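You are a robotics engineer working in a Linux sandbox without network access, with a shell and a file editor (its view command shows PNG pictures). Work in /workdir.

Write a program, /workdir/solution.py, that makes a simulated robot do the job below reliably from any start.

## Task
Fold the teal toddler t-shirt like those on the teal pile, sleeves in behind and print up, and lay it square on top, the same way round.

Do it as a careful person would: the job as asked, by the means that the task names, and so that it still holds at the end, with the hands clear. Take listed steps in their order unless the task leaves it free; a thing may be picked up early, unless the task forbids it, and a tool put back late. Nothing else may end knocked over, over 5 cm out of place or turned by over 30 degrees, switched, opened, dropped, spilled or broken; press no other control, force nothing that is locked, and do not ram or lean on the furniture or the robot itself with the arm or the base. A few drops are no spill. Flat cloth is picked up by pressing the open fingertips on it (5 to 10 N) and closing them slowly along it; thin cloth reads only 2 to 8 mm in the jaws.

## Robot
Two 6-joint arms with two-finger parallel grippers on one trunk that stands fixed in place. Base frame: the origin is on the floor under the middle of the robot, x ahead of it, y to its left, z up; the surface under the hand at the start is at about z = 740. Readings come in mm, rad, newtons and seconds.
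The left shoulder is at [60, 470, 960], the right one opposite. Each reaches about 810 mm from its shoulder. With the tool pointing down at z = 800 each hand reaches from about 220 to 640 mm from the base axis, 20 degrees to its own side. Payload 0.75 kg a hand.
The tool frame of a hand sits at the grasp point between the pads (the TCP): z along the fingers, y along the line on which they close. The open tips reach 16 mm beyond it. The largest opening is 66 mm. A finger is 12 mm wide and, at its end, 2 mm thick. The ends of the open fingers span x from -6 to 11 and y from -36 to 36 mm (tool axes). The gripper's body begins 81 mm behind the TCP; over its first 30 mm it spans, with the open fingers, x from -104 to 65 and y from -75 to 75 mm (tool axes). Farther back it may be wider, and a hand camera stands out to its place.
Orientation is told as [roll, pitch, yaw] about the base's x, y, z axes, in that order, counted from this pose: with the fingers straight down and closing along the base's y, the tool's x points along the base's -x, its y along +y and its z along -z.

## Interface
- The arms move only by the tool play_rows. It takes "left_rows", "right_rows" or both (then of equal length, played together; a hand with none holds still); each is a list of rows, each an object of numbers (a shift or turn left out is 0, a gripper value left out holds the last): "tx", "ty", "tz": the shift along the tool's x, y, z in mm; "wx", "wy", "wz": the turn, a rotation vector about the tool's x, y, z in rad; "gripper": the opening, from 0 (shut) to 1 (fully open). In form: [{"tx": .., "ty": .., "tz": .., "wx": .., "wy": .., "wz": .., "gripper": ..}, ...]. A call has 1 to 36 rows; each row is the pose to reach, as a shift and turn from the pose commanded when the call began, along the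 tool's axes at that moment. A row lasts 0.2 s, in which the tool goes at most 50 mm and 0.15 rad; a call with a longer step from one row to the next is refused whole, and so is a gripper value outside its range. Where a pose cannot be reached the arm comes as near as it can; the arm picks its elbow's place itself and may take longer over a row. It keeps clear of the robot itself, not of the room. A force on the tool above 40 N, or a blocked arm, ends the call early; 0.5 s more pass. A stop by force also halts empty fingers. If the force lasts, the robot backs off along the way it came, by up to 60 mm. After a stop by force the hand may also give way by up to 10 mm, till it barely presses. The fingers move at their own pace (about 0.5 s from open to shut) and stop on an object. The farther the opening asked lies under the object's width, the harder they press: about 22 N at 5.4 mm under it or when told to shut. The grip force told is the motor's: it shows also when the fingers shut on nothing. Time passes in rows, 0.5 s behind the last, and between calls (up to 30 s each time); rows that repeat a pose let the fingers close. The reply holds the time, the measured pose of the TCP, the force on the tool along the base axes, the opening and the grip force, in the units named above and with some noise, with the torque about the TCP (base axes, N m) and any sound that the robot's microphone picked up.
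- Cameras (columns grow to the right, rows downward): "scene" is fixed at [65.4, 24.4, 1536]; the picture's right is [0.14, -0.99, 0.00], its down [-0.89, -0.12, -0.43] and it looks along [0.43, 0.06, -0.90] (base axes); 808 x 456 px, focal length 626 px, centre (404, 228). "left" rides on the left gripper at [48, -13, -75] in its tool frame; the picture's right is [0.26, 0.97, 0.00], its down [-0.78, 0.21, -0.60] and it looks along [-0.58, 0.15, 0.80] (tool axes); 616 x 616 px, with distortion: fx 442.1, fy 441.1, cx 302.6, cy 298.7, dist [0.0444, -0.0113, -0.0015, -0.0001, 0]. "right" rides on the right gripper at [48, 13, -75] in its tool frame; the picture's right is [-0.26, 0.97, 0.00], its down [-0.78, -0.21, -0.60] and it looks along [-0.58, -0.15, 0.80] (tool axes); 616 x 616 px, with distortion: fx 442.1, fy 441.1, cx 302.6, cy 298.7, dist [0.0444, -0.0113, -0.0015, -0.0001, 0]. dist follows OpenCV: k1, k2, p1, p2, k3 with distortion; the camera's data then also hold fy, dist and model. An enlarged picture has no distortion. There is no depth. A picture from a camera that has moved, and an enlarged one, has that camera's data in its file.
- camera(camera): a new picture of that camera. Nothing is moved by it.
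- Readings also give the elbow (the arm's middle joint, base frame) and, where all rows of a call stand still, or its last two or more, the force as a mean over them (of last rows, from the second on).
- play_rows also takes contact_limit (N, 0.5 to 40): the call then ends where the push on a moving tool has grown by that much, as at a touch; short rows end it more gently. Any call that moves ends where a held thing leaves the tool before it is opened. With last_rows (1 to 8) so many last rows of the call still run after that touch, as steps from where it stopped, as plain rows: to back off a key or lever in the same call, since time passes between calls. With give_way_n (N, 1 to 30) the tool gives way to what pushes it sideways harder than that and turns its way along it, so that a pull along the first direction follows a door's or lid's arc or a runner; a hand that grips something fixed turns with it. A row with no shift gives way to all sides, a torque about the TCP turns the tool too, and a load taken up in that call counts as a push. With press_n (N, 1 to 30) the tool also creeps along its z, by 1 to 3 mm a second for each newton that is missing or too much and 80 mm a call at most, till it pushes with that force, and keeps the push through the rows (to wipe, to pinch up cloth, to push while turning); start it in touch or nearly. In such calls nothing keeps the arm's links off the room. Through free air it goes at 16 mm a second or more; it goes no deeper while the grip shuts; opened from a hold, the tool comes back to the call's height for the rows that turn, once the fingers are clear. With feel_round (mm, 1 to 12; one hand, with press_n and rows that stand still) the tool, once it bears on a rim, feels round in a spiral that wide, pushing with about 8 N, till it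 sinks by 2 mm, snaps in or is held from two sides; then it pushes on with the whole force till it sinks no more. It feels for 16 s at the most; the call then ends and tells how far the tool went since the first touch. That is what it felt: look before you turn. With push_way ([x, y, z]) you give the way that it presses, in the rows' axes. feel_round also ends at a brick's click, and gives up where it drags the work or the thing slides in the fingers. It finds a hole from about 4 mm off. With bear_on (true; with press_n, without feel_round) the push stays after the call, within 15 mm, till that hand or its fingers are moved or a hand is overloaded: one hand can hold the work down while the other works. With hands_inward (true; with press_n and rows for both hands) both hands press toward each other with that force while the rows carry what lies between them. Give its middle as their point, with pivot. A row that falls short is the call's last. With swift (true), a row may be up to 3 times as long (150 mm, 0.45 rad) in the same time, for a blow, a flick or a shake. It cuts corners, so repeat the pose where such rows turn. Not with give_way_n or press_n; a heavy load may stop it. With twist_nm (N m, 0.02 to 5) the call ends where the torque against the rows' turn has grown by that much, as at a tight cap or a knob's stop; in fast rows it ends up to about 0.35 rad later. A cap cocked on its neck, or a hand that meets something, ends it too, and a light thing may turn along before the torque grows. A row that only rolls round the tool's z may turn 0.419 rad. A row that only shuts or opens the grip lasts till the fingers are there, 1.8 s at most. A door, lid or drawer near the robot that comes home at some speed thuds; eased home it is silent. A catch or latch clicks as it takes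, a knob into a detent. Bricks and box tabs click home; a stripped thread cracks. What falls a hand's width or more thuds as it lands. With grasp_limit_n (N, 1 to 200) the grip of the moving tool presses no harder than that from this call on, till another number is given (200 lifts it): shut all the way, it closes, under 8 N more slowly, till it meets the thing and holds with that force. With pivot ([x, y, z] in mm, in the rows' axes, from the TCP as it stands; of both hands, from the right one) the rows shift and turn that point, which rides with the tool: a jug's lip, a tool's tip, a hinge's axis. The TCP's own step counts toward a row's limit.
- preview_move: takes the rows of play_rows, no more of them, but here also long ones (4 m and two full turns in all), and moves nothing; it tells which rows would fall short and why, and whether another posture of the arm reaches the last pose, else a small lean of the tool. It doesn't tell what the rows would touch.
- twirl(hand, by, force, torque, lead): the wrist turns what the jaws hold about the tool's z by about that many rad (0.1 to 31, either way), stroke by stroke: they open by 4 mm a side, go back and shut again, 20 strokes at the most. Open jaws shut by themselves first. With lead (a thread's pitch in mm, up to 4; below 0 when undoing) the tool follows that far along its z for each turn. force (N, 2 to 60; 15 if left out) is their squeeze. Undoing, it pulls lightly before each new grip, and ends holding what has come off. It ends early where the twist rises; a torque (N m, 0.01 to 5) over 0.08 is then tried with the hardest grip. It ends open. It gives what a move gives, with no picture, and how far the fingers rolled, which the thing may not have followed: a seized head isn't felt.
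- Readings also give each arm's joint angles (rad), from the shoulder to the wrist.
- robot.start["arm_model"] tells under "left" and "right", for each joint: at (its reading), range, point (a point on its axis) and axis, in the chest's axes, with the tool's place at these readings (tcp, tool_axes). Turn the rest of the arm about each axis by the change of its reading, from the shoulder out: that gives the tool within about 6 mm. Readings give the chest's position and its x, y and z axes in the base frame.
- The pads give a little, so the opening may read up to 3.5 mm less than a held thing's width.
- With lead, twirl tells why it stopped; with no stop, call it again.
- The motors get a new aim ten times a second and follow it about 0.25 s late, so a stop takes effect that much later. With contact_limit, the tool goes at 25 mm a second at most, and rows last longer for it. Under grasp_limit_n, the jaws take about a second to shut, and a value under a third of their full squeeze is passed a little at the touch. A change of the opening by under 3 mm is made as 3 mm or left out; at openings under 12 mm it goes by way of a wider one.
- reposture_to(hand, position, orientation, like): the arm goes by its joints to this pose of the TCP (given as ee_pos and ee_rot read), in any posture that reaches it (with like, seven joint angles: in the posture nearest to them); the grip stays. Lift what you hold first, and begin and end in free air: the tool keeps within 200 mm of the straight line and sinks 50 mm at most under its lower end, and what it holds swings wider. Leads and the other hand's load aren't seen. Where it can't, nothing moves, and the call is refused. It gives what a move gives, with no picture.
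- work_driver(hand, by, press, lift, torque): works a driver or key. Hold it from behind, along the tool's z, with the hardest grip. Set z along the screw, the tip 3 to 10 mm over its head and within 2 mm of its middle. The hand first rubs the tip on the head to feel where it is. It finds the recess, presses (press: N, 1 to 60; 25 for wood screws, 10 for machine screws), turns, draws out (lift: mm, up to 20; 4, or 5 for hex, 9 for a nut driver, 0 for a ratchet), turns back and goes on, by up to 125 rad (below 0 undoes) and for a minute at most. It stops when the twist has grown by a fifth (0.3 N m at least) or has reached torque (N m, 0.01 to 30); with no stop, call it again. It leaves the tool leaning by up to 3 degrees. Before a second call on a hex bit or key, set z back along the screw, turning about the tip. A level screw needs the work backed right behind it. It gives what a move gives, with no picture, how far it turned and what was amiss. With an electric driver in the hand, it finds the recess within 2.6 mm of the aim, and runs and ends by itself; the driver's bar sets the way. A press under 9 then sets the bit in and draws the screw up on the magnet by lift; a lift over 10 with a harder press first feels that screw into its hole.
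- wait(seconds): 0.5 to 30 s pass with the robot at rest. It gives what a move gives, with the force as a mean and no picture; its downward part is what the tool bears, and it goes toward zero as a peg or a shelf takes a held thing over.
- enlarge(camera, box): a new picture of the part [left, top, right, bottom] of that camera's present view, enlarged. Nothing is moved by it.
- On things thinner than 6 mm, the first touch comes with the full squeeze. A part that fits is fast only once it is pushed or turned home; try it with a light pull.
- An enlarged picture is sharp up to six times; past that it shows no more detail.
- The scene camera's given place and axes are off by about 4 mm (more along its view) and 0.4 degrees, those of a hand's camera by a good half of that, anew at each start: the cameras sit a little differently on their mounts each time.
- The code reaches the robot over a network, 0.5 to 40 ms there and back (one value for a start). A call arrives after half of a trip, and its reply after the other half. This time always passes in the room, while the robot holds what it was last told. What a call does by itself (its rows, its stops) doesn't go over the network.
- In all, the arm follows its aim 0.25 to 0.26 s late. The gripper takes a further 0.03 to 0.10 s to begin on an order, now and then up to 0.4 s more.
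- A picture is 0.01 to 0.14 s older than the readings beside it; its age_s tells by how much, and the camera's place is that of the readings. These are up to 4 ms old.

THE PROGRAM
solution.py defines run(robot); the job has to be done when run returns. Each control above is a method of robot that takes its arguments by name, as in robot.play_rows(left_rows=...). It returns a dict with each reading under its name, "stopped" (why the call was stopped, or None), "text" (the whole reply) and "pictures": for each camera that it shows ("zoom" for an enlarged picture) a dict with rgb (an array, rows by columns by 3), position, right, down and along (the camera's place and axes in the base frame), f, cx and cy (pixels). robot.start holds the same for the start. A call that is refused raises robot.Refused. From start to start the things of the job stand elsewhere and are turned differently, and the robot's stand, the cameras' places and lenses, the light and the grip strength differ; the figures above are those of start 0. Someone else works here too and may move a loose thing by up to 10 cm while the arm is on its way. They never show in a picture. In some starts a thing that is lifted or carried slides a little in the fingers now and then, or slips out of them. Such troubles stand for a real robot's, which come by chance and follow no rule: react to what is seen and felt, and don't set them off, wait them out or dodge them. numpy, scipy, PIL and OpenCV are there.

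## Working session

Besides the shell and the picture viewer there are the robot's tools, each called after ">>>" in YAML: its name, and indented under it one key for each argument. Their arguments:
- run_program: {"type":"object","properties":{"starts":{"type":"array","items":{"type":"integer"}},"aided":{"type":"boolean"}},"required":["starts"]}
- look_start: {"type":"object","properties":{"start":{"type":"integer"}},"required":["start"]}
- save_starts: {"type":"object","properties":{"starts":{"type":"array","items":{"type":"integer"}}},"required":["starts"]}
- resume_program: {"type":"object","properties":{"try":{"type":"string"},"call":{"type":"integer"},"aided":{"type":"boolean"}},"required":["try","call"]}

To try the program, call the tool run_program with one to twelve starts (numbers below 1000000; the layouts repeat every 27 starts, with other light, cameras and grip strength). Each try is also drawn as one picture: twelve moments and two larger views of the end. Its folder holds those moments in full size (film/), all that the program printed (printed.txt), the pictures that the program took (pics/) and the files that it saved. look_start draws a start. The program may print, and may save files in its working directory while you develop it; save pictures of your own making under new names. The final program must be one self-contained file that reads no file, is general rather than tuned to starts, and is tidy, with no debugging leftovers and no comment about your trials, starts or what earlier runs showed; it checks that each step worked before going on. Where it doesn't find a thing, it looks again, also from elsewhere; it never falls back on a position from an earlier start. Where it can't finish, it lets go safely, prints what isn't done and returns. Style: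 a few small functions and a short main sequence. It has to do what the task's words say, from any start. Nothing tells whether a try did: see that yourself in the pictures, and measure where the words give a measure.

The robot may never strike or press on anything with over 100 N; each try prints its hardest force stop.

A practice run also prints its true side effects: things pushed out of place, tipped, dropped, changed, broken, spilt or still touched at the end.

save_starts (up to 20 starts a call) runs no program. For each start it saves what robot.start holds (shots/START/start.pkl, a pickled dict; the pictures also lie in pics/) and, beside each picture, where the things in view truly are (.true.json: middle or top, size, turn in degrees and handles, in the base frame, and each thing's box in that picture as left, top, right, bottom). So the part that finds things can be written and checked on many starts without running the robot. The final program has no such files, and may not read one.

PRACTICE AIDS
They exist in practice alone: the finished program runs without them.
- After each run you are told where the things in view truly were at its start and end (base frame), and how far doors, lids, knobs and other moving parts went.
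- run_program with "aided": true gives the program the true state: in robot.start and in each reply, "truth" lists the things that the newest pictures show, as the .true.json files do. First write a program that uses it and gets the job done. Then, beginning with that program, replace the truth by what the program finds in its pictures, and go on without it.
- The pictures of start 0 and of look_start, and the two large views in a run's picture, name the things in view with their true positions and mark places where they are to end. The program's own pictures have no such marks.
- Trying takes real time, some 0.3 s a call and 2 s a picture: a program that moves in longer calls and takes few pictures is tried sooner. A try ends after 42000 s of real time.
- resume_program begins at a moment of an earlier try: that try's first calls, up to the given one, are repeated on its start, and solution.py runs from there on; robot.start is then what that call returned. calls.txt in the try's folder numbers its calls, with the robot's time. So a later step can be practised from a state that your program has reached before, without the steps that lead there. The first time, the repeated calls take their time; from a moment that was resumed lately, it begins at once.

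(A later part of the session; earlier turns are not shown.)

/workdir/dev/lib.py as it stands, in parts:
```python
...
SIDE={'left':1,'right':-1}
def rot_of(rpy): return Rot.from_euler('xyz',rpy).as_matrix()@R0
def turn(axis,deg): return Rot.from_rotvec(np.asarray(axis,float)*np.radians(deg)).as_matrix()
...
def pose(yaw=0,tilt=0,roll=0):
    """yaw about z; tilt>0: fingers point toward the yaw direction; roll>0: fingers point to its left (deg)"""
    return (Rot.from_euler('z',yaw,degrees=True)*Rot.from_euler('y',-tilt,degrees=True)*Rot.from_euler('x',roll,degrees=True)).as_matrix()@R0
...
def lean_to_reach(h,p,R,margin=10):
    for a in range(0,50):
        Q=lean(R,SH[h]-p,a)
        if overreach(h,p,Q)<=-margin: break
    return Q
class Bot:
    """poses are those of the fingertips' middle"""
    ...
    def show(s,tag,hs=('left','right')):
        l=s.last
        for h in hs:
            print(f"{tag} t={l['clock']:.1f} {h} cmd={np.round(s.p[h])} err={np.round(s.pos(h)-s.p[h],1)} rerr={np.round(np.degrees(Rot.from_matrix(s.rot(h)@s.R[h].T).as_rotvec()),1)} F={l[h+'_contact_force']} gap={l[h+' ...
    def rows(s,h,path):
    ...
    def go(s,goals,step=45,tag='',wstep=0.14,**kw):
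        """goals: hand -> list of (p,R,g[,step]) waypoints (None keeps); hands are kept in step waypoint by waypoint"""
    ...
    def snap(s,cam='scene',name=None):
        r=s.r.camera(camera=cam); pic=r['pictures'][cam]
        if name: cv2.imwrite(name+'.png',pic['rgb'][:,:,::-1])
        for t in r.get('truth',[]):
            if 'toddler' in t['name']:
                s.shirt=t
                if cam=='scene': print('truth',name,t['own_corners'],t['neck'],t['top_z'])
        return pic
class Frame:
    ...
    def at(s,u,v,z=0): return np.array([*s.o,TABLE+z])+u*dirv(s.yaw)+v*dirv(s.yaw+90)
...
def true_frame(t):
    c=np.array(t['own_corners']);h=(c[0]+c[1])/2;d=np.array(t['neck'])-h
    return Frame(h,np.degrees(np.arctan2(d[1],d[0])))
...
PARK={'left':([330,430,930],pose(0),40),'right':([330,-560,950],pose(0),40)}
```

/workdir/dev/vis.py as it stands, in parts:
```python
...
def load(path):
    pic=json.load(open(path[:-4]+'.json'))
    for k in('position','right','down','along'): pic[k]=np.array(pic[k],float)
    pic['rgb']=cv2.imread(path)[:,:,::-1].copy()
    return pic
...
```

>>> run_program:
  starts: [13,4,2,5]
  aided: true

```text
start 13: the program ran to its end; ended at 46 s after 37 calls; force stops 0; side effects: none; picture: runs/007_start13/film.png
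truly, at the start (base frame, mm): teal toddler t-shirt middle [460.0, 15.0, 742.0], its own corners (two of the hem, then the upper outer ends) [[256.0, -137.0, 742.0], [254.0, 164.0, 742.0], [559.0, 246.0, 743.0], [562.0, -214.0, 743.0]], the middle of its top edge [640.0, 16.0, 742.0], 100% lying open; folded teal t-shirt middle [333.0, -415.0, 770.0], turned -75.0 degrees; folded teal t-shirt middle [336.0, -405.0, 750.0], turned -77.0 degrees
truly, at the end (base frame, mm): teal toddler t-shirt middle [440.0, -7.0, 746.0], its own corners (two of the hem, then the upper outer ends) [[254.0, -36.0, 760.0], [249.0, 115.0, 759.0], [511.0, -35.0, 755.0], [519.0, -203.0, 741.0]], the middle of its top edge [619.0, 6.0, 742.0], 73% lying open; folded teal t-shirt middle [333.0, -415.0, 770.0], turned -75.0 degrees
gap=1.4 gf=30.1  
rel t=10.7 left cmd=[300.  44. 790.] err=[  0.3   8.1 -17.9] rerr=[2.1 0.4 0.1] F=[-1.0, 1.3, -7.5] gap=22.3 gf=0.1  
above t=13.0 left cmd=[508. 218. 754.] err=[ 0.3 -2.4  3.6] rerr=[ 0.2  0.1 -0.3] F=[-10.5, 6.7, 3.8] gap=28.2 gf=0.0  
press t=14.1 left cmd=[508. 220. 728.] err=[ 4.4 -6.4 14.3] rerr=[-0.5 -0.8 -0.3] F=[-7.1, 2.2, 12.2] gap=28.4 gf=0.1  
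pinch t=15.7 left cmd=[515. 208. 728.] err=[ 7.2 -1.9 14.5] rerr=[-0.8 -1.3 -0.1] F=[-15.2, 9.4, 11.6] gap=4.8 gf=3.7  
truth lbs [[249.0, -129.0, 742.0], [255.0, 115.0, 748.0], [533.0, 234.0, 743.0], [557.0, -207.0, 742.0]] [629.0, 26.0, 742.0] 766.0
fold t=18.8 left cmd=[517.  16. 752.] err=[ 4.8 -0.2  7.5] rerr=[-0.2 -0.2  0.7] F=[-0.7, 1.1, 2.7] gap=2.7 gf=32.9  
rel t=23.0 left cmd=[330. 430. 930.] err=[ 4.6 -3.6 -5.2] rerr=[-0.6  0.  -0.3] F=[10.3, -1.3, -1.6] gap=40.3 gf=0.0  
truth lend [[244.0, -130.0, 742.0], [254.0, 120.0, 759.0], [520.0, 4.0, 775.0], [553.0, -209.0, 742.0]] [619.0, 12.0, 742.0] 779.0
above t=26.1 right cmd=[ 301. -130.  754.] err=[ 2.8 -0.1  7.3] rerr=[ 0.1 -0.4 -0.1] F=[-1.5, -2.7, 4.2] gap=26.9 gf=0.1  
press t=27.2 right cmd=[ 298. -130.  728.] err=[ 5.2  3.4 12.2] rerr=[ 0.6 -0.8 -0.2] F=[-2.8, -4.1, 13.0] gap=26.7 gf=0.0  
pinch t=28.7 right cmd=[ 298. -116.  728.] err=[ 6.9  2.1 12.5] rerr=[ 1.  -1.1 -0.4] F=[-4.7, -10.8, 11.8] gap=4.8 gf=3.8  
fold t=31.3 right cmd=[300. -51. 750.] err=[ 0.7 -1.9  3.6] rerr=[ 0.  -0.4  0.1] F=[-6.2, -11.0, 3.4] gap=1.9 gf=32.7  
rel t=33.0 right cmd=[300. -16. 790.] err=[ -3.9  -8.  -19.5] rerr=[-2.   0.5  0. ] F=[0.0, -0.6, -6.2] gap=21.8 gf=0.0  
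above t=35.3 right cmd=[ 511. -188.  754.] err=[1.5 2.4 5.7] rerr=[ 0.3 -0.   0.2] F=[-6.8, -5.1, 3.1] gap=27.9 gf=0.0  
press t=36.4 right cmd=[ 509. -190.  728.] err=[ 4.3  5.4 13.6] rerr=[ 0.9 -0.9  0.2] F=[3.0, 2.8, 11.7] gap=28.1 gf=0.9  
pinch t=38.0 right cmd=[ 516. -178.  728.] err=[ 6.   0.7 13.2] rerr=[ 1.  -1.1  0. ] F=[-13.8, -10.1, 10.1] gap=0.0 gf=25.5  
truth rbs [[254.0, -36.0, 760.0], [249.0, 115.0, 759.0], [518.0, 1.0, 775.0], [529.0, -192.0, 741.0]] [619.0, 6.0, 742.0] 777.0
fold t=41.1 right cmd=[517.  14. 752.] err=[2.1 0.8 7.8] rerr=[ 0.1 -0.1 -0.4] F=[3.0, 2.3, 4.8] gap=0.0 gf=25.6  
rel t=46.3 right cmd=[ 330. -560.  950.] err=[ -2.4   6.3 -11.8] rerr=[ 1.6  0.9 -0. ] F=[2.8, 0.9, -7.8] gap=41.0 gf=0.1  
truth rend [[254.0, -36.0, 760.0], [249.0, 115.0, 759.0], [511.0, -35.0, 755.0], [519.0, -203.0, 741.0]] [619.0, 6.0, 742.0] 771.0
513.5323402881622

start 4: the program ran to its end; ended at 48 s after 37 calls; force stops 0; side effects: none; picture: runs/007_start4/film.png
truly, at the start (base frame, mm): teal toddler t-shirt middle [442.0, 28.0, 742.0], its own corners (two of the hem, then the upper outer ends) [[244.0, -132.0, 742.0], [230.0, 169.0, 743.0], [532.0, 263.0, 743.0], [554.0, -197.0, 743.0]], the middle of its top edge [622.0, 37.0, 742.0], 100% lying open; folded teal t-shirt middle [357.0, -430.0, 770.0], turned -92.0 degrees; folded teal t-shirt middle [363.0, -425.0, 750.0], turned -95.0 degrees
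truly, at the end (base frame, mm): teal toddler t-shirt middle [430.0, 32.0, 746.0], its own corners (two of the hem, then the upper outer ends) [[239.0, -67.0, 750.0], [229.0, 88.0, 747.0], [522.0, -7.0, 746.0], [521.0, 66.0, 759.0]], the middle of its top edge [605.0, 54.0, 742.0], 58% lying open; folded teal t-shirt middle [357.0, -430.0, 770.0], turned -92.0 degrees; folded teal t-shirt middle [363.0, -425.0, 750.0], turned -95.0 degrees
 the measured one 
rel t=11.7 left cmd=[281.  51. 790.] err=[ -1.8   8.6 -18.5] rerr=[2.  0.8 0.2] F=[-1.0, 3.1, -7.5] gap=21.8 gf=0.1  
above t=14.0 left cmd=[481. 233. 754.] err=[ 0.3 -2.2  5.8] rerr=[-0.6 -0.  -0.2] F=[-4.0, 1.4, 4.2] gap=27.7 gf=0.1  
press t=15.1 left cmd=[481. 235. 728.] err=[ 4.6 -5.8 14.9] rerr=[-1.1 -1.  -0.1] F=[-2.3, 1.0, 15.1] gap=28.3 gf=0.8  
pinch t=16.7 left cmd=[489. 224. 728.] err=[ 5.6 -1.4 14.4] rerr=[-1.  -1.2  0.2] F=[-6.8, 6.2, 14.6] gap=3.6 gf=23.2  
truth lbs [[242.0, -125.0, 742.0], [232.0, 171.0, 750.0], [522.0, 258.0, 749.0], [552.0, -190.0, 742.0]] [616.0, 44.0, 742.0] 757.0
fold t=19.8 left cmd=[498.  32. 752.] err=[1.9 0.5 6. ] rerr=[-0.3  0.2  0.4] F=[-0.7, 2.0, 3.6] gap=3.4 gf=23.2  
rel t=24.5 left cmd=[330. 430. 930.] err=[ 1.5 -2.7 -4.5] rerr=[-0.9  0.4 -0.4] F=[12.2, -2.7, -0.6] gap=38.3 gf=0.1  
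truth lend [[242.0, -126.0, 742.0], [236.0, 94.0, 747.0], [532.0, -18.0, 753.0], [552.0, -190.0, 742.0]] [616.0, 44.0, 742.0] 764.0
above t=27.7 right cmd=[ 289. -123.  754.] err=[0.2 0.3 5. ] rerr=[ 0.  -0.2 -0.1] F=[-4.2, -6.0, 4.4] gap=28.6 gf=0.0  
press t=28.8 right cmd=[ 289. -123.  728.] err=[ 3.   4.8 15.8] rerr=[ 1.  -0.9 -0.1] F=[-6.5, -12.0, 21.7] gap=27.7 gf=0.0  
pinch t=30.3 right cmd=[ 288. -109.  728.] err=[ 5.3  4.5 15.3] rerr=[ 1.1 -1.1  0.2] F=[-6.3, -13.1, 19.6] gap=0.0 gf=16.2  
fold t=32.9 right cmd=[285. -44. 750.] err=[-0.2 -0.9  2.7] rerr=[-0.4 -0.2  0.1] F=[-5.2, -12.2, 3.5] gap=0.0 gf=16.4  
rel t=34.6 right cmd=[283.  -9. 790.] err=[ -2.9  -6.7 -22.2] rerr=[-2.3  0.6  0.1] F=[-0.8, -1.2, -8.4] gap=22.0 gf=0.0  
above t=36.9 right cmd=[ 501. -172.  754.] err=[-2.   3.1  6. ] rerr=[0.  0.3 0.2] F=[-6.2, -3.4, 3.4] gap=28.1 gf=0.1  
press t=38.0 right cmd=[ 503. -175.  728.] err=[ 0.4  7.3 15.6] rerr=[ 0.6 -0.6  0.2] F=[-11.0, -6.3, 13.8] gap=27.4 gf=0.0  
pinch t=39.6 right cmd=[ 509. -163.  728.] err=[ 2.9  4.1 15.5] rerr=[ 1.  -1.   0.1] F=[-14.6, -11.2, 13.0] gap=2.3 gf=23.4  
truth rbs [[244.0, -130.0, 742.0], [234.0, 90.0, 747.0], [531.0, -22.0, 753.0], [546.0, -187.0, 747.0]] [617.0, 40.0, 742.0] 764.0
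fold t=42.8 right cmd=[498.  30. 752.] err=[0.7 1.5 6.5] rerr=[-0.  -0.1 -0.7] F=[-0.2, -2.1, 4.8] gap=2.2 gf=23.1  
rel t=47.7 right cmd=[ 330. -560.  950.] err=[-4.7  7.  -8.5] rerr=[ 1.2  1.  -0.1] F=[1.2, 0.0, -7.8] gap=39.1 gf=0.0  
truth rend [[239.0, -67.0, 750.0], [229.0, 88.0, 747.0], [522.0, -7.0, 746.0], [521.0, 66.0, 759.0]] [605.0, 54.0, 742.0] 764.0
535.0152616500854

start 2: the program ran to its end; ended at 50 s after 37 calls; force stops 0; side effects: none; picture: runs/007_start2/film.png
truly, at the start (base frame, mm): teal toddler t-shirt middle [454.0, 43.0, 742.0], its own corners (two of the hem, then the upper outer ends) [[244.0, -101.0, 742.0], [254.0, 200.0, 743.0], [562.0, 270.0, 743.0], [548.0, -190.0, 743.0]], the middle of its top edge [634.0, 37.0, 742.0], 100% lying open; folded teal t-shirt middle [424.0, -363.0, 770.0], turned -79.0 degrees; folded teal t-shirt middle [429.0, -354.0, 750.0], turned -82.0 degrees
truly, at the end (base frame, mm): teal toddler t-shirt middle [436.0, 45.0, 747.0], its own corners (two of the hem, then the upper outer ends) [[243.0, -19.0, 759.0], [251.0, 100.0, 752.0], [503.0, 3.0, 749.0], [510.0, 57.0, 761.0]], the middle of its top edge [616.0, 47.0, 742.0], 60% lying open; folded teal t-shirt middle [424.0, -363.0, 770.0], turned -79.0 degrees; folded teal t-shirt middle [429.0, -354.0, 750.0], turned -82.0 degrees
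, 9.5, 4.4] gap=1.9 gf=32.3  
rel t=12.5 left cmd=[295.  78. 790.] err=[  0.1   6.1 -17.8] rerr=[2.  0.7 0.2] F=[-0.7, 1.6, -7.5] gap=21.8 gf=0.0  
above t=14.8 left cmd=[510. 244. 754.] err=[ 0.9 -3.6  6.7] rerr=[-0.5 -0.4 -0.3] F=[-2.0, 0.4, 4.0] gap=27.9 gf=0.1  
press t=15.9 left cmd=[509. 247. 728.] err=[ 5.1 -6.2 14.1] rerr=[-0.9 -1.1 -0. ] F=[4.2, -2.4, 15.0] gap=28.1 gf=0.8  
pinch t=17.5 left cmd=[516. 235. 728.] err=[ 6.4 -0.9 14.3] rerr=[-0.5 -1.3  0.2] F=[-14.0, 9.6, 14.0] gap=3.6 gf=21.8  
truth lbs [[239.0, -96.0, 742.0], [262.0, 109.0, 769.0], [529.0, 254.0, 749.0], [545.0, -183.0, 742.0]] [623.0, 48.0, 742.0] 769.0
fold t=21.0 left cmd=[510.  42. 752.] err=[ 3.3 -0.1  5.5] rerr=[-0.1 -0.   0.4] F=[6.1, -5.0, 3.8] gap=3.4 gf=20.4  
rel t=25.7 left cmd=[330. 430. 930.] err=[ 2.8 -4.1 -2.6] rerr=[-0.5  0.3 -0.1] F=[11.5, -2.0, -0.5] gap=40.3 gf=0.1  
truth lend [[239.0, -96.0, 742.0], [256.0, 100.0, 752.0], [510.0, 2.0, 751.0], [545.0, -183.0, 743.0]] [623.0, 48.0, 742.0] 773.0
above t=28.9 right cmd=[289. -96. 754.] err=[3.  0.2 7.4] rerr=[ 0.4 -0.3  0.1] F=[-0.9, -3.5, 3.2] gap=27.1 gf=0.1  
press t=30.0 right cmd=[286. -96. 728.] err=[ 5.4  4.9 12.1] rerr=[ 1.2 -0.7  0.1] F=[-0.6, -1.5, 10.5] gap=26.9 gf=0.0  
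pinch t=31.6 right cmd=[287. -82. 728.] err=[ 6.3  3.  12.3] rerr=[ 1.3 -1.  -0.2] F=[-3.8, -11.4, 12.6] gap=1.9 gf=32.1  
fold t=34.1 right cmd=[292. -17. 750.] err=[ 2.1 -1.7  3.8] rerr=[ 0.3 -0.3 -0. ] F=[-6.0, -12.6, 2.2] gap=1.9 gf=32.7  
rel t=35.9 right cmd=[293.  18. 790.] err=[ -0.8  -7.8 -19.8] rerr=[-2.   0.8 -0. ] F=[-0.5, -0.2, -5.3] gap=21.8 gf=0.1  
above t=38.2 right cmd=[ 497. -161.  754.] err=[-1.5  2.7  5.4] rerr=[0.7 0.1 0.3] F=[-5.3, -3.1, 3.5] gap=27.7 gf=0.1  
press t=39.4 right cmd=[ 498. -164.  728.] err=[ 0.3  5.6 12.2] rerr=[ 1.1 -0.4 -0. ] F=[-11.3, -7.2, 10.6] gap=27.5 gf=0.1  
pinch t=41.0 right cmd=[ 506. -152.  728.] err=[ 3.8  3.2 12.8] rerr=[ 1.1 -0.6 -0.1] F=[-13.3, -10.4, 10.2] gap=2.3 gf=33.3  
truth rbs [[240.0, -29.0, 753.0], [251.0, 99.0, 753.0], [507.0, 0.0, 751.0], [519.0, -156.0, 745.0]] [620.0, 41.0, 742.0] 773.0
fold t=44.3 right cmd=[510.  40. 752.] err=[4.3 1.6 7.8] rerr=[ 0.4 -0.1 -0.5] F=[-0.9, -0.8, 4.5] gap=2.3 gf=33.2  
rel t=49.6 right cmd=[ 330. -560.  950.] err=[-0.5  3.5 -7.4] rerr=[ 1.7  1.  -0.2] F=[-0.2, 0.1, -5.4] gap=40.3 gf=0.0  
truth rend [[243.0, -19.0, 759.0], [251.0, 100.0, 752.0], [503.0, 3.0, 749.0], [510.0, 57.0, 761.0]] [616.0, 47.0, 742.0] 772.0
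587.2726612091064

start 5: the program ran to its end; ended at 47 s after 37 calls; force stops 0; side effects: none; picture: runs/007_start5/film.png
truly, at the start (base frame, mm): teal toddler t-shirt middle [438.0, 49.0, 742.0], its own corners (two of the hem, then the upper outer ends) [[217.0, -77.0, 742.0], [251.0, 222.0, 742.0], [564.0, 267.0, 743.0], [512.0, -191.0, 743.0]], the middle of its top edge [617.0, 29.0, 742.0], 100% lying open; folded teal t-shirt middle [454.0, -430.0, 770.0], turned -81.0 degrees; folded teal t-shirt middle [459.0, -420.0, 750.0], turned -84.0 degrees
truly, at the end (base frame, mm): teal toddler t-shirt middle [421.0, 63.0, 747.0], its own corners (two of the hem, then the upper outer ends) [[251.0, 57.0, 757.0], [234.0, 146.0, 747.0], [512.0, 15.0, 749.0], [498.0, 58.0, 765.0]], the middle of its top edge [597.0, 48.0, 742.0], 56% lying open; folded teal t-shirt middle [454.0, -430.0, 770.0], turned -81.0 degrees; folded teal t-shirt middle [459.0, -420.0, 750.0], turned -84.0 degrees
[-4.6, 8.5, 4.5] gap=0.0 gf=12.8  
rel t=10.8 left cmd=[282.  97. 790.] err=[ -0.7   7.7 -13. ] rerr=[1.7 0.3 0.1] F=[-0.2, 1.7, -6.7] gap=22.1 gf=0.1  
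above t=13.1 left cmd=[510. 245. 754.] err=[ 1.2 -2.   7.5] rerr=[-0.5 -0.2 -0.5] F=[-4.6, 2.5, 3.9] gap=28.1 gf=0.1  
press t=14.2 left cmd=[508. 247. 728.] err=[ 5.9 -5.3 14.6] rerr=[-0.9 -1.1 -0. ] F=[2.8, -2.0, 11.4] gap=27.6 gf=0.0  
pinch t=15.8 left cmd=[514. 235. 728.] err=[ 6.6 -1.6 14.6] rerr=[-1.  -1.1  0.2] F=[-13.2, 7.8, 13.6] gap=5.4 gf=3.5  
truth lbs [[218.0, -71.0, 742.0], [252.0, 228.0, 743.0], [561.0, 267.0, 747.0], [511.0, -184.0, 742.0]] [615.0, 36.0, 742.0] 754.0
fold t=19.2 left cmd=[494.  44. 752.] err=[3.4 0.2 4.6] rerr=[-0.1 -0.2  0.4] F=[6.3, -5.8, 2.8] gap=3.1 gf=19.8  
rel t=23.2 left cmd=[330. 430. 930.] err=[ 0.8 -2.  -5.2] rerr=[-0.8  0.2 -0.4] F=[11.3, -1.9, -1.8] gap=38.5 gf=0.0  
truth lend [[211.0, -71.0, 742.0], [245.0, 144.0, 747.0], [517.0, -6.0, 753.0], [506.0, -187.0, 742.0]] [605.0, 28.0, 742.0] 763.0
above t=26.6 right cmd=[262. -76. 754.] err=[ 2.  -3.   3.8] rerr=[-0.3 -0.2 -0.1] F=[-5.0, -12.0, 3.8] gap=28.3 gf=0.0  
press t=27.7 right cmd=[261. -73. 728.] err=[ 6.5  2.7 15.9] rerr=[ 1.  -0.9 -0. ] F=[-5.3, -13.4, 19.2] gap=27.3 gf=0.0  
pinch t=29.3 right cmd=[262. -59. 728.] err=[ 7.5  3.  16. ] rerr=[ 1.5 -1.2 -0. ] F=[-4.4, -15.6, 17.1] gap=2.1 gf=13.3  
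fold t=31.9 right cmd=[271.   3. 750.] err=[ 3.7 -1.6  4.3] rerr=[ 0.2 -0.7 -0.1] F=[-6.8, -16.9, 3.9] gap=2.1 gf=14.1  
rel t=33.7 right cmd=[275.  38. 790.] err=[  1.7  -6.6 -19.4] rerr=[-2.   0.2  0.1] F=[-2.2, -6.1, -5.6] gap=22.1 gf=0.0  
above t=36.0 right cmd=[ 464. -158.  754.] err=[4.3 5.8 9.1] rerr=[ 0.8 -0.6  0.1] F=[3.5, 3.3, 4.0] gap=28.1 gf=0.0  
press t=37.1 right cmd=[ 459. -163.  728.] err=[ 7.3  7.4 15.1] rerr=[ 1.2 -1.1  0.1] F=[8.1, 7.3, 16.5] gap=28.1 gf=0.5  
pinch t=38.7 right cmd=[ 468. -152.  728.] err=[ 5.6  2.2 15.4] rerr=[ 0.9 -1.   0.1] F=[-13.6, -12.8, 14.3] gap=3.8 gf=7.1  
truth rbs [[252.0, 55.0, 761.0], [242.0, 146.0, 747.0], [514.0, -7.0, 753.0], [484.0, -159.0, 741.0]] [602.0, 18.0, 742.0] 768.0
fold t=42.2 right cmd=[494.  42. 752.] err=[3.  1.9 8.5] rerr=[ 0.3 -0.3 -0.4] F=[4.8, 5.9, 3.8] gap=3.3 gf=6.1  
rel t=47.1 right cmd=[ 330. -560.  950.] err=[-3.7  8.8 -9.7] rerr=[ 1.9  1.  -0.1] F=[-0.6, -0.1, -7.7] gap=39.0 gf=0.1  
truth rend [[251.0, 57.0, 757.0], [234.0, 146.0, 747.0], [512.0, 15.0, 749.0], [498.0, 58.0, 765.0]] [597.0, 48.0, 742.0] 772.0
561.9033076763153
```

```bash
cd /workdir; cat runs/007_start13/printed.txt | cut -c1-250; python3 dev/mont.py 007_start13,007_start4,007_start2,007_start5 la2,lbs,lb2,lend,rend 5 340 300
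```

```text
clear t=2.5 right cmd=[ 330. -560.  950.] err=[ 1.2  1.2 -0.2] rerr=[ 0.9 -0.2  0.1] F=[0.6, 0.8, 1.6] gap=40.0 gf=0.0  
clear t=2.5 left cmd=[329. 164. 830.] err=[ 3.8 -0.8  7.2] rerr=[-0.6 -0.8 -0.1] F=[1.8, -0.4, 5.3] gap=28.1 gf=0.1  
above t=3.9 left cmd=[299. 158. 754.] err=[ 6.  -2.4  8.3] rerr=[-0.7 -0.7  0. ] F=[1.6, -1.6, 5.2] gap=28.1 gf=0.0  
press t=5.0 left cmd=[293. 160. 728.] err=[ 9.8 -4.9 13.9] rerr=[-1.3 -1.2  0. ] F=[2.4, -1.6, 21.6] gap=27.4 gf=0.2  
pinch t=6.5 left cmd=[293. 146. 728.] err=[10.7 -1.7 14.2] rerr=[-1.1 -1.4  0.3] F=[-1.9, 8.1, 19.7] gap=1.4 gf=29.7  
fold t=9.0 left cmd=[300.  79. 750.] err=[2.2 2.4 4.6] rerr=[ 0.2 -0.4  0. ] F=[-5.1, 10.2, 3.8] gap=1.4 gf=30.1  
rel t=10.7 left cmd=[300.  44. 790.] err=[  0.3   8.1 -17.9] rerr=[2.1 0.4 0.1] F=[-1.0, 1.3, -7.5] gap=22.3 gf=0.1  
above t=13.0 left cmd=[508. 218. 754.] err=[ 0.3 -2.4  3.6] rerr=[ 0.2  0.1 -0.3] F=[-10.5, 6.7, 3.8] gap=28.2 gf=0.0  
press t=14.1 left cmd=[508. 220. 728.] err=[ 4.4 -6.4 14.3] rerr=[-0.5 -0.8 -0.3] F=[-7.1, 2.2, 12.2] gap=28.4 gf=0.1  
pinch t=15.7 left cmd=[515. 208. 728.] err=[ 7.2 -1.9 14.5] rerr=[-0.8 -1.3 -0.1] F=[-15.2, 9.4, 11.6] gap=4.8 gf=3.7  
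truth lbs [[249.0, -129.0, 742.0], [255.0, 115.0, 748.0], [533.0, 234.0, 743.0], [557.0, -207.0, 742.0]] [629.0, 26.0, 742.0] 766.0
fold t=18.8 left cmd=[517.  16. 752.] err=[ 4.8 -0.2  7.5] rerr=[-0.2 -0.2  0.7] F=[-0.7, 1.1, 2.7] gap=2.7 gf=32.9  
rel t=23.0 left cmd=[330. 430. 930.] err=[ 4.6 -3.6 -5.2] rerr=[-0.6  0.  -0.3] F=[10.3, -1.3, -1.6] gap=40.3 gf=0.0  
truth lend [[244.0, -130.0, 742.0], [254.0, 120.0, 759.0], [520.0, 4.0, 775.0], [553.0, -209.0, 742.0]] [619.0, 12.0, 742.0] 779.0
above t=26.1 right cmd=[ 301. -130.  754.] err=[ 2.8 -0.1  7.3] rerr=[ 0.1 -0.4 -0.1] F=[-1.5, -2.7, 4.2] gap=26.9 gf=0.1  
press t=27.2 right cmd=[ 298. -130.  728.] err=[ 5.2  3.4 12.2] rerr=[ 0.6 -0.8 -0.2] F=[-2.8, -4.1, 13.0] gap=26.7 gf=0.0  
pinch t=28.7 right cmd=[ 298. -116.  728.] err=[ 6.9  2.1 12.5] rerr=[ 1.  -1.1 -0.4] F=[-4.7, -10.8, 11.8] gap=4.8 gf=3.8  
fold t=31.3 right cmd=[300. -51. 750.] err=[ 0.7 -1.9  3.6] rerr=[ 0.  -0.4  0.1] F=[-6.2, -11.0, 3.4] gap=1.9 gf=32.7  
rel t=33.0 right cmd=[300. -16. 790.] err=[ -3.9  -8.  -19.5] rerr=[-2.   0.5  0. ] F=[0.0, -0.6, -6.2] gap=21.8 gf=0.0  
above t=35.3 right cmd=[ 511. -188.  754.] err=[1.5 2.4 5.7] rerr=[ 0.3 -0.   0.2] F=[-6.8, -5.1, 3.1] gap=27.9 gf=0.0  
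press t=36.4 right cmd=[ 509. -190.  728.] err=[ 4.3  5.4 13.6] rerr=[ 0.9 -0.9  0.2] F=[3.0, 2.8, 11.7] gap=28.1 gf=0.9  
pinch t=38.0 right cmd=[ 516. -178.  728.] err=[ 6.   0.7 13.2] rerr=[ 1.  -1.1  0. ] F=[-13.8, -10.1, 10.1] gap=0.0 gf=25.5  
truth rbs [[254.0, -36.0, 760.0], [249.0, 115.0, 759.0], [518.0, 1.0, 775.0], [529.0, -192.0, 741.0]] [619.0, 6.0, 742.0] 777.0
fold t=41.1 right cmd=[517.  14. 752.] err=[2.1 0.8 7.8] rerr=[ 0.1 -0.1 -0.4] F=[3.0, 2.3, 4.8] gap=0.0 gf=25.6  
rel t=46.3 right cmd=[ 330. -560.  950.] err=[ -2.4   6.3 -11.8] rerr=[ 1.6  0.9 -0. ] F=[2.8, 0.9, -7.8] gap=41.0 gf=0.1  
truth rend [[254.0, -36.0, 760.0], [249.0, 115.0, 759.0], [511.0, -35.0, 755.0], [519.0, -203.0, 741.0]] [619.0, 6.0, 742.0] 771.0
513.5323402881622
```

View /workdir/m.png

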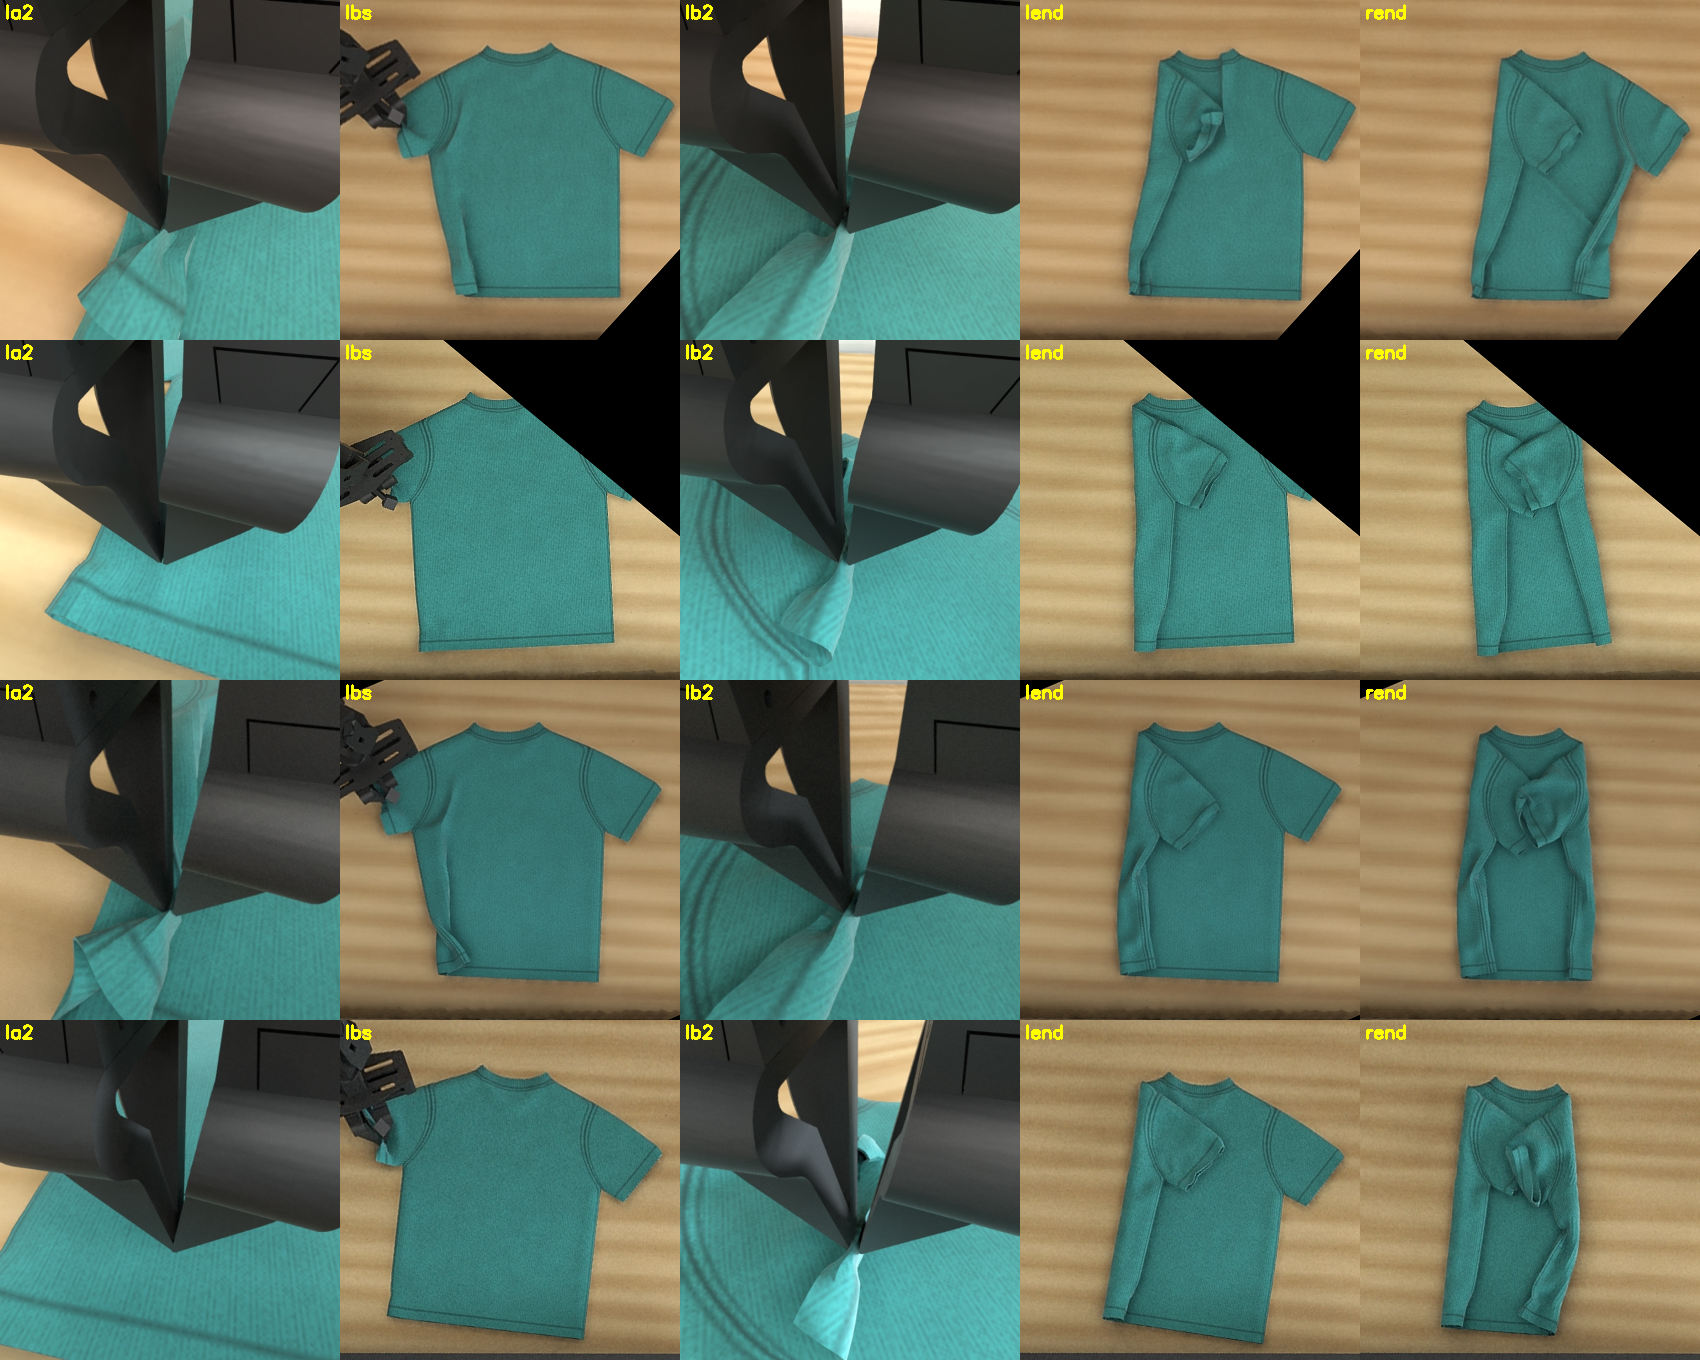

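```bash
cd /workdir; python3 - <<'EOF'
s=open('dev/lib.py').read()
s=s.replace('''            print(f"{tag} t=''','''            log(f"{tag} t=''').replace("if cam=='scene': print('truth'","if cam=='scene': log('truth'")
s=s.replace("def rot_of(","def log(*a):\n    with open('log.txt','a') as f: print(*a,file=f)\ndef rot_of(",1)
s=s.replace("""        if name: cv2.imwrite(name+'.png',pic['rgb'][:,:,::-1])
""","""        if name:
            import pickle
            cv2.imwrite(name+'.png',pic['rgb'][:,:,::-1])
            pickle.dump({**{k:v for k,v in r.items() if k!='pictures'},'cam':cam,'pic':{k:v for k,v in pic.items() if k!='rgb'}},open(name+'.pkl','wb'))
""")
open('dev/lib.py','w').write(s)
EOF
cat > dev/e5.py <<'EOF'
def run(robot):
    b=Bot(robot,False); F=true_frame(b.shirt)
    b.go(PARK); b.snap('scene','s0')
    P=[(170,200,170,0,0,0),(200,200,90,0,0,0),(200,200,90,31,0,0),(230,200,50,31,0,0),(200,200,130,-45,0,0),(40,170,130,0,-15,0),(60,170,130,-60,0,0),(240,170,130,-110,0,0),(250,110,130,0,0,-25),(260,150,130,0,30,0),(170,200,170,0,0,0)]
    for i,(u,v,z,yaw,tilt,roll) in enumerate(P):
        b.go({h:(F.at(u,s*v,z),lean_to_reach(h,F.at(u,s*v,z),pose(F.yaw+s*yaw,tilt,s*roll)),66) for h,s in SIDE.items()})
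        for h in SIDE: b.snap(h,f'{h[0]}{i}')
EOF
cat dev/lib.py dev/e5.py > solution.py; python3 dev/mont.py 007_start13,007_start4,007_start5 lal0,lal1,rar0,rar1,rbr0,rbr1 6 300
```

```text
(no output)
```

>>> run_program:
  starts: [13,4,2,5]
  aided: true

```text
start 13: the program ran to its end; ended at 23 s after 35 calls; force stops 0; side effects: none; picture: runs/008_start13/film.png
truly, at the start (base frame, mm): teal toddler t-shirt middle [460.0, 15.0, 742.0], its own corners (two of the hem, then the upper outer ends) [[256.0, -137.0, 742.0], [254.0, 164.0, 742.0], [559.0, 246.0, 743.0], [562.0, -214.0, 743.0]], the middle of its top edge [640.0, 16.0, 742.0], 100% lying open; folded teal t-shirt middle [333.0, -415.0, 770.0], turned -75.0 degrees; folded teal t-shirt middle [336.0, -405.0, 750.0], turned -77.0 degrees
truly, at the end (base frame, mm): teal toddler t-shirt middle [460.0, 15.0, 742.0], its own corners (two of the hem, then the upper outer ends) [[256.0, -137.0, 742.0], [254.0, 164.0, 742.0], [559.0, 246.0, 743.0], [562.0, -214.0, 743.0]], the middle of its top edge [640.0, 16.0, 742.0], 100% lying open; folded teal t-shirt middle [333.0, -415.0, 770.0], turned -75.0 degrees; folded teal t-shirt middle [336.0, -405.0, 750.0], turned -77.0 degrees

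start 4: the program ran to its end; ended at 24 s after 35 calls; force stops 0; side effects: none; picture: runs/008_start4/film.png
truly, at the start (base frame, mm): teal toddler t-shirt middle [442.0, 28.0, 742.0], its own corners (two of the hem, then the upper outer ends) [[244.0, -132.0, 742.0], [230.0, 169.0, 743.0], [532.0, 263.0, 743.0], [554.0, -197.0, 743.0]], the middle of its top edge [622.0, 37.0, 742.0], 100% lying open; folded teal t-shirt middle [357.0, -430.0, 770.0], turned -92.0 degrees; folded teal t-shirt middle [363.0, -425.0, 750.0], turned -95.0 degrees
truly, at the end (base frame, mm): teal toddler t-shirt middle [442.0, 28.0, 742.0], its own corners (two of the hem, then the upper outer ends) [[244.0, -132.0, 742.0], [230.0, 169.0, 743.0], [532.0, 263.0, 743.0], [554.0, -197.0, 743.0]], the middle of its top edge [622.0, 37.0, 742.0], 100% lying open; folded teal t-shirt middle [357.0, -430.0, 770.0], turned -92.0 degrees; folded teal t-shirt middle [363.0, -425.0, 750.0], turned -95.0 degrees

start 2: the program ran to its end; ended at 25 s after 35 calls; force stops 0; side effects: none; picture: runs/008_start2/film.png
truly, at the start (base frame, mm): teal toddler t-shirt middle [454.0, 43.0, 742.0], its own corners (two of the hem, then the upper outer ends) [[244.0, -101.0, 742.0], [254.0, 200.0, 743.0], [562.0, 270.0, 743.0], [548.0, -190.0, 743.0]], the middle of its top edge [634.0, 37.0, 742.0], 100% lying open; folded teal t-shirt middle [424.0, -363.0, 770.0], turned -79.0 degrees; folded teal t-shirt middle [429.0, -354.0, 750.0], turned -82.0 degrees
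truly, at the end (base frame, mm): teal toddler t-shirt middle [454.0, 43.0, 742.0], its own corners (two of the hem, then the upper outer ends) [[244.0, -101.0, 742.0], [254.0, 200.0, 743.0], [562.0, 270.0, 743.0], [548.0, -190.0, 743.0]], the middle of its top edge [634.0, 37.0, 742.0], 100% lying open; folded teal t-shirt middle [424.0, -363.0, 770.0], turned -79.0 degrees; folded teal t-shirt middle [429.0, -354.0, 750.0], turned -82.0 degrees

start 5: the program ran to its end; ended at 24 s after 35 calls; force stops 0; side effects: none; picture: runs/008_start5/film.png
truly, at the start (base frame, mm): teal toddler t-shirt middle [438.0, 49.0, 742.0], its own corners (two of the hem, then the upper outer ends) [[217.0, -77.0, 742.0], [251.0, 222.0, 742.0], [564.0, 267.0, 743.0], [512.0, -191.0, 743.0]], the middle of its top edge [617.0, 29.0, 742.0], 100% lying open; folded teal t-shirt middle [454.0, -430.0, 770.0], turned -81.0 degrees; folded teal t-shirt middle [459.0, -420.0, 750.0], turned -84.0 degrees
truly, at the end (base frame, mm): teal toddler t-shirt middle [438.0, 49.0, 742.0], its own corners (two of the hem, then the upper outer ends) [[217.0, -77.0, 742.0], [251.0, 222.0, 742.0], [564.0, 267.0, 743.0], [512.0, -191.0, 743.0]], the middle of its top edge [617.0, 29.0, 742.0], 100% lying open; folded teal t-shirt middle [454.0, -430.0, 770.0], turned -81.0 degrees; folded teal t-shirt middle [459.0, -420.0, 750.0], turned -84.0 degrees
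```

View /workdir/m.png

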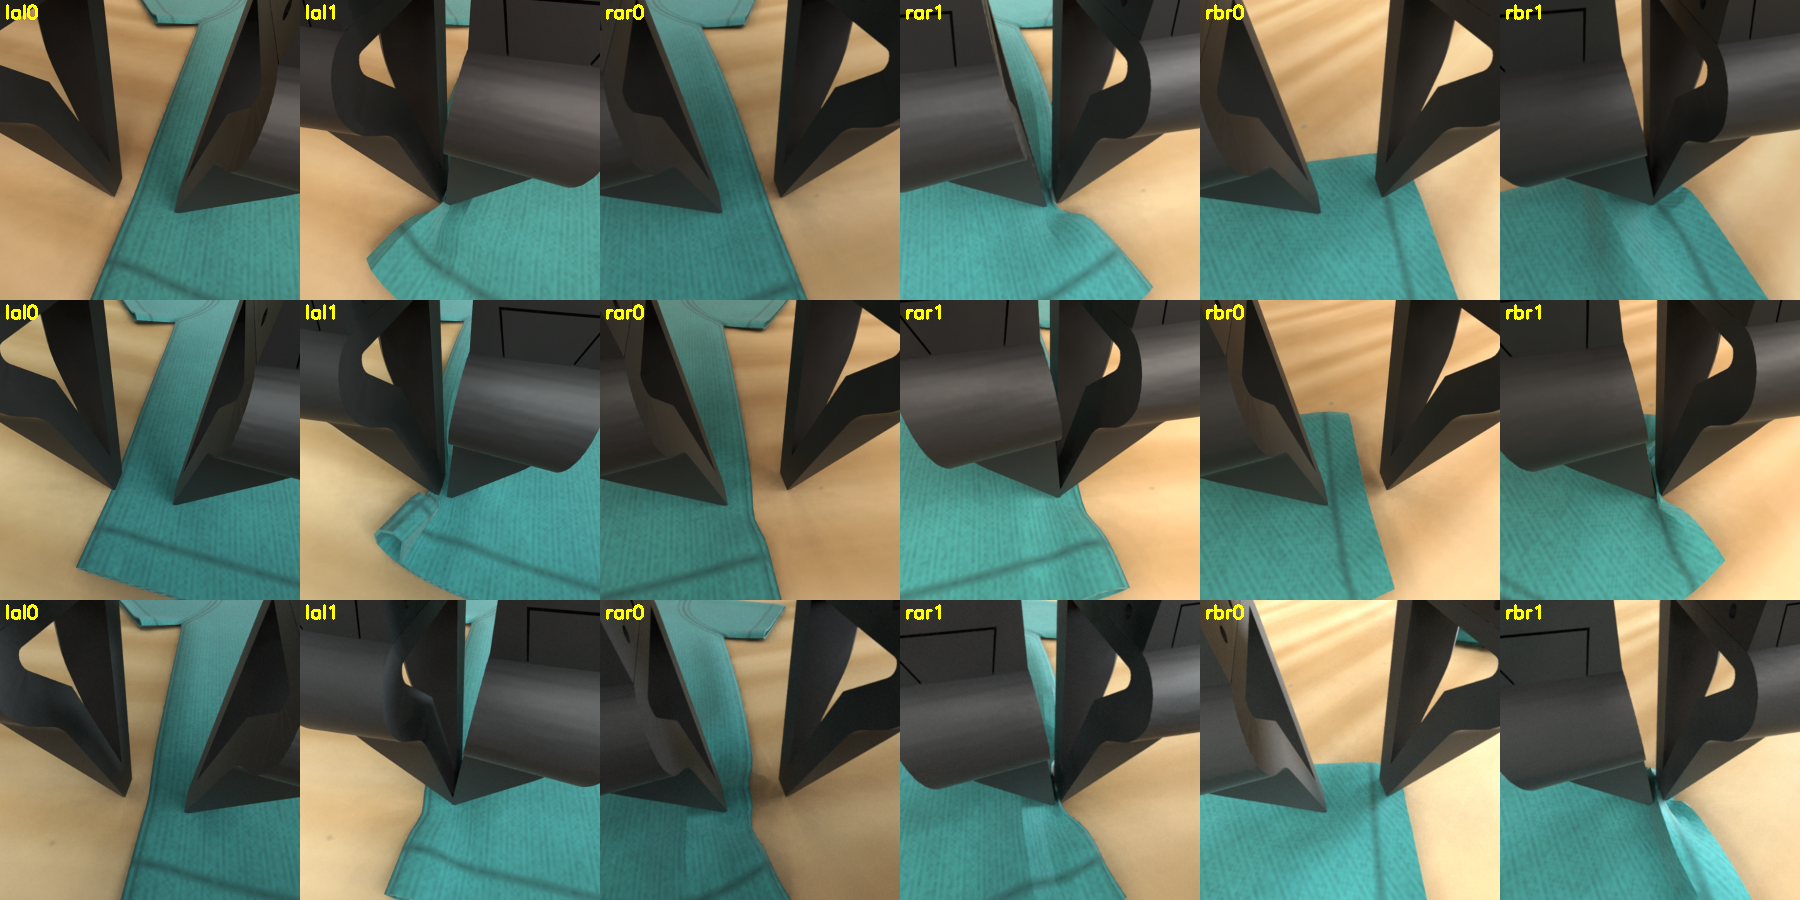

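```bash
cd /workdir/dev; cat >> vis.py <<'EOF'
import pickle
from scipy.optimize import least_squares
from scipy.spatial.transform import Rotation as Rot
def shot(run,name):
    r=pickle.load(open(f'/workdir/runs/{run}/{name}.pkl','rb')); pic=r['pic']; pic['rgb']=cv2.imread(f'/workdir/runs/{run}/{name}.png')[:,:,::-1].copy()
    return r,pic
def axes(pic):
    A=np.stack([pic['right'],pic['down'],pic['along']],1); u,_,v=np.linalg.svd(A); return u@v
def rays(pic,uv):
    K=np.array([[pic['f'],0,pic['cx']],[0,pic.get('fy',pic['f']),pic['cy']],[0,0,1]])
    n=cv2.undistortPoints(np.asarray(uv,float).reshape(-1,1,2),K,np.asarray(pic.get('dist',np.zeros(5)),float)).reshape(-1,2)
    return np.c_[n,np.ones(len(n))]
def masks(rgb):
    f=cv2.GaussianBlur(rgb.astype(np.float32),(0,0),1.0); R,G,B=f[...,0],f[...,1],f[...,2]
    t=(G-R)/(G+R+8); w=(R-B)/(R+B+8)
    return t,w
def edge_points(pic,n=400):
    t,w=masks(pic['rgb']); teal=(t>0.10).astype(np.uint8); wood=((w>0.13)&(t<0)).astype(np.uint8)
    teal=cv2.morphologyEx(teal,cv2.MORPH_OPEN,np.ones((3,3)))
    wood=cv2.dilate(cv2.erode(wood,np.ones((5,5))),np.ones((13,13)))
    e=(teal>0)&(cv2.erode(teal,np.ones((3,3)),borderValue=1)==0)&(wood>0)
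    v,u=np.nonzero(e); k=np.linspace(0,len(u)-1,min(n,len(u))).astype(int)
    return np.c_[u[k],v[k]]+0.5
HALF=np.array([(0,150.5),(231,150.5),(217,187),(299,237),(306,231),(361,128),(388,62),(399,50),(389,30),(385,10)],float)
OUT=np.vstack([HALF,HALF[::-1]*[1,-1]])
def poly_dist(P,poly):
    a=poly; d=np.roll(poly,-1,0)-a
    t=np.clip(((P[:,None]-a)*d).sum(-1)/(d*d).sum(-1),0,1); r=P[:,None]-a-t[...,None]*d
    D=np.hypot(r[...,0],r[...,1]); k=D.argmin(1); i=np.arange(len(P))
    return D[i,k]*np.sign(d[k,0]*r[i,k,1]-d[k,1]*r[i,k,0])
def tframe(t):
    c=np.array(t['own_corners']);h=(c[0]+c[1])[:2]/2;d=np.array(t['neck'])[:2]-h
    return h,np.arctan2(d[1],d[0])
def to_frame(P,o,yaw):
    c,s=np.cos(yaw),np.sin(yaw); return (P[:,:2]-o)@np.array([[c,-s],[s,c]])
EOF
cat > cal1.py <<'EOF'
from vis import *
import sys
res={}
for st in (13,4,2,5):
  run=f'008_start{st}'
  r,sc=shot(run,'s0'); o,yaw=tframe([t for t in r['truth'] if 'toddler' in t['name']][0])
  for h in('left','right'):
    for i in range(11):
        r,pic=shot(run,f'{h[0]}{i}'); d=rays(pic,edge_points(pic)); A=axes(pic)
        Rt=Rot.from_euler('xyz',r[h+'_ee_rot']).as_matrix()@np.diag([-1.,1,-1]); tip=np.array(r[h+'_ee_pos'])+16*Rt[:,2]
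        def f(x):
            Q=Rot.from_rotvec(np.radians(x[:3])).as_matrix(); c=tip+x[3:]+Q@(pic['position']-tip); D=d@(Q@A).T
            s=(743-c[2])/np.minimum(D[:,2],-0.05); P=c+D*s[:,None]
            return np.r_[poly_dist(to_frame(P,o,yaw),OUT)*442/(s*np.linalg.norm(D,axis=1)),x[:3]/5,x[3:]/10]
        x=np.zeros(6)
        for fs in(20,5,1.5): s=least_squares(f,x,loss='cauchy',f_scale=fs); x=s.x
        sd=np.sqrt(np.diag(np.linalg.inv(s.jac.T@s.jac)))*3
        q=np.array(r[h+'_joint angles'])
        res[st,h,i]=dict(x=x,sd=sd,q=q,tip=tip,Rt=Rt,med=np.median(abs(s.fun)),F=r[h+'_contact_force'])
        if st in(13,5): print(st,h[0],i,'rot',x[:3].round(1),'tool',(Rt.T@x[:3]).round(1),'pos',x[3:].round(0),'sd',sd[:3].max().round(1),sd[3:].max().round(1),'res',np.median(abs(s.fun)).round(1))
pickle.dump(res,open('cal1.pkl','wb'))
EOF
python3 cal1.py
```

```text
Traceback (most recent call last):
  File "/workdir/dev/cal1.py", line 10, in <module>
    Rt=Rot.from_euler('xyz',r[h+'_ee_rot']).as_matrix()@np.diag([-1.,1,-1]); tip=np.array(r[h+'_ee_pos'])+16*Rt[:,2]
                            ~^^^^^^^^^^^^^
KeyError: 'left_ee_rot'
```

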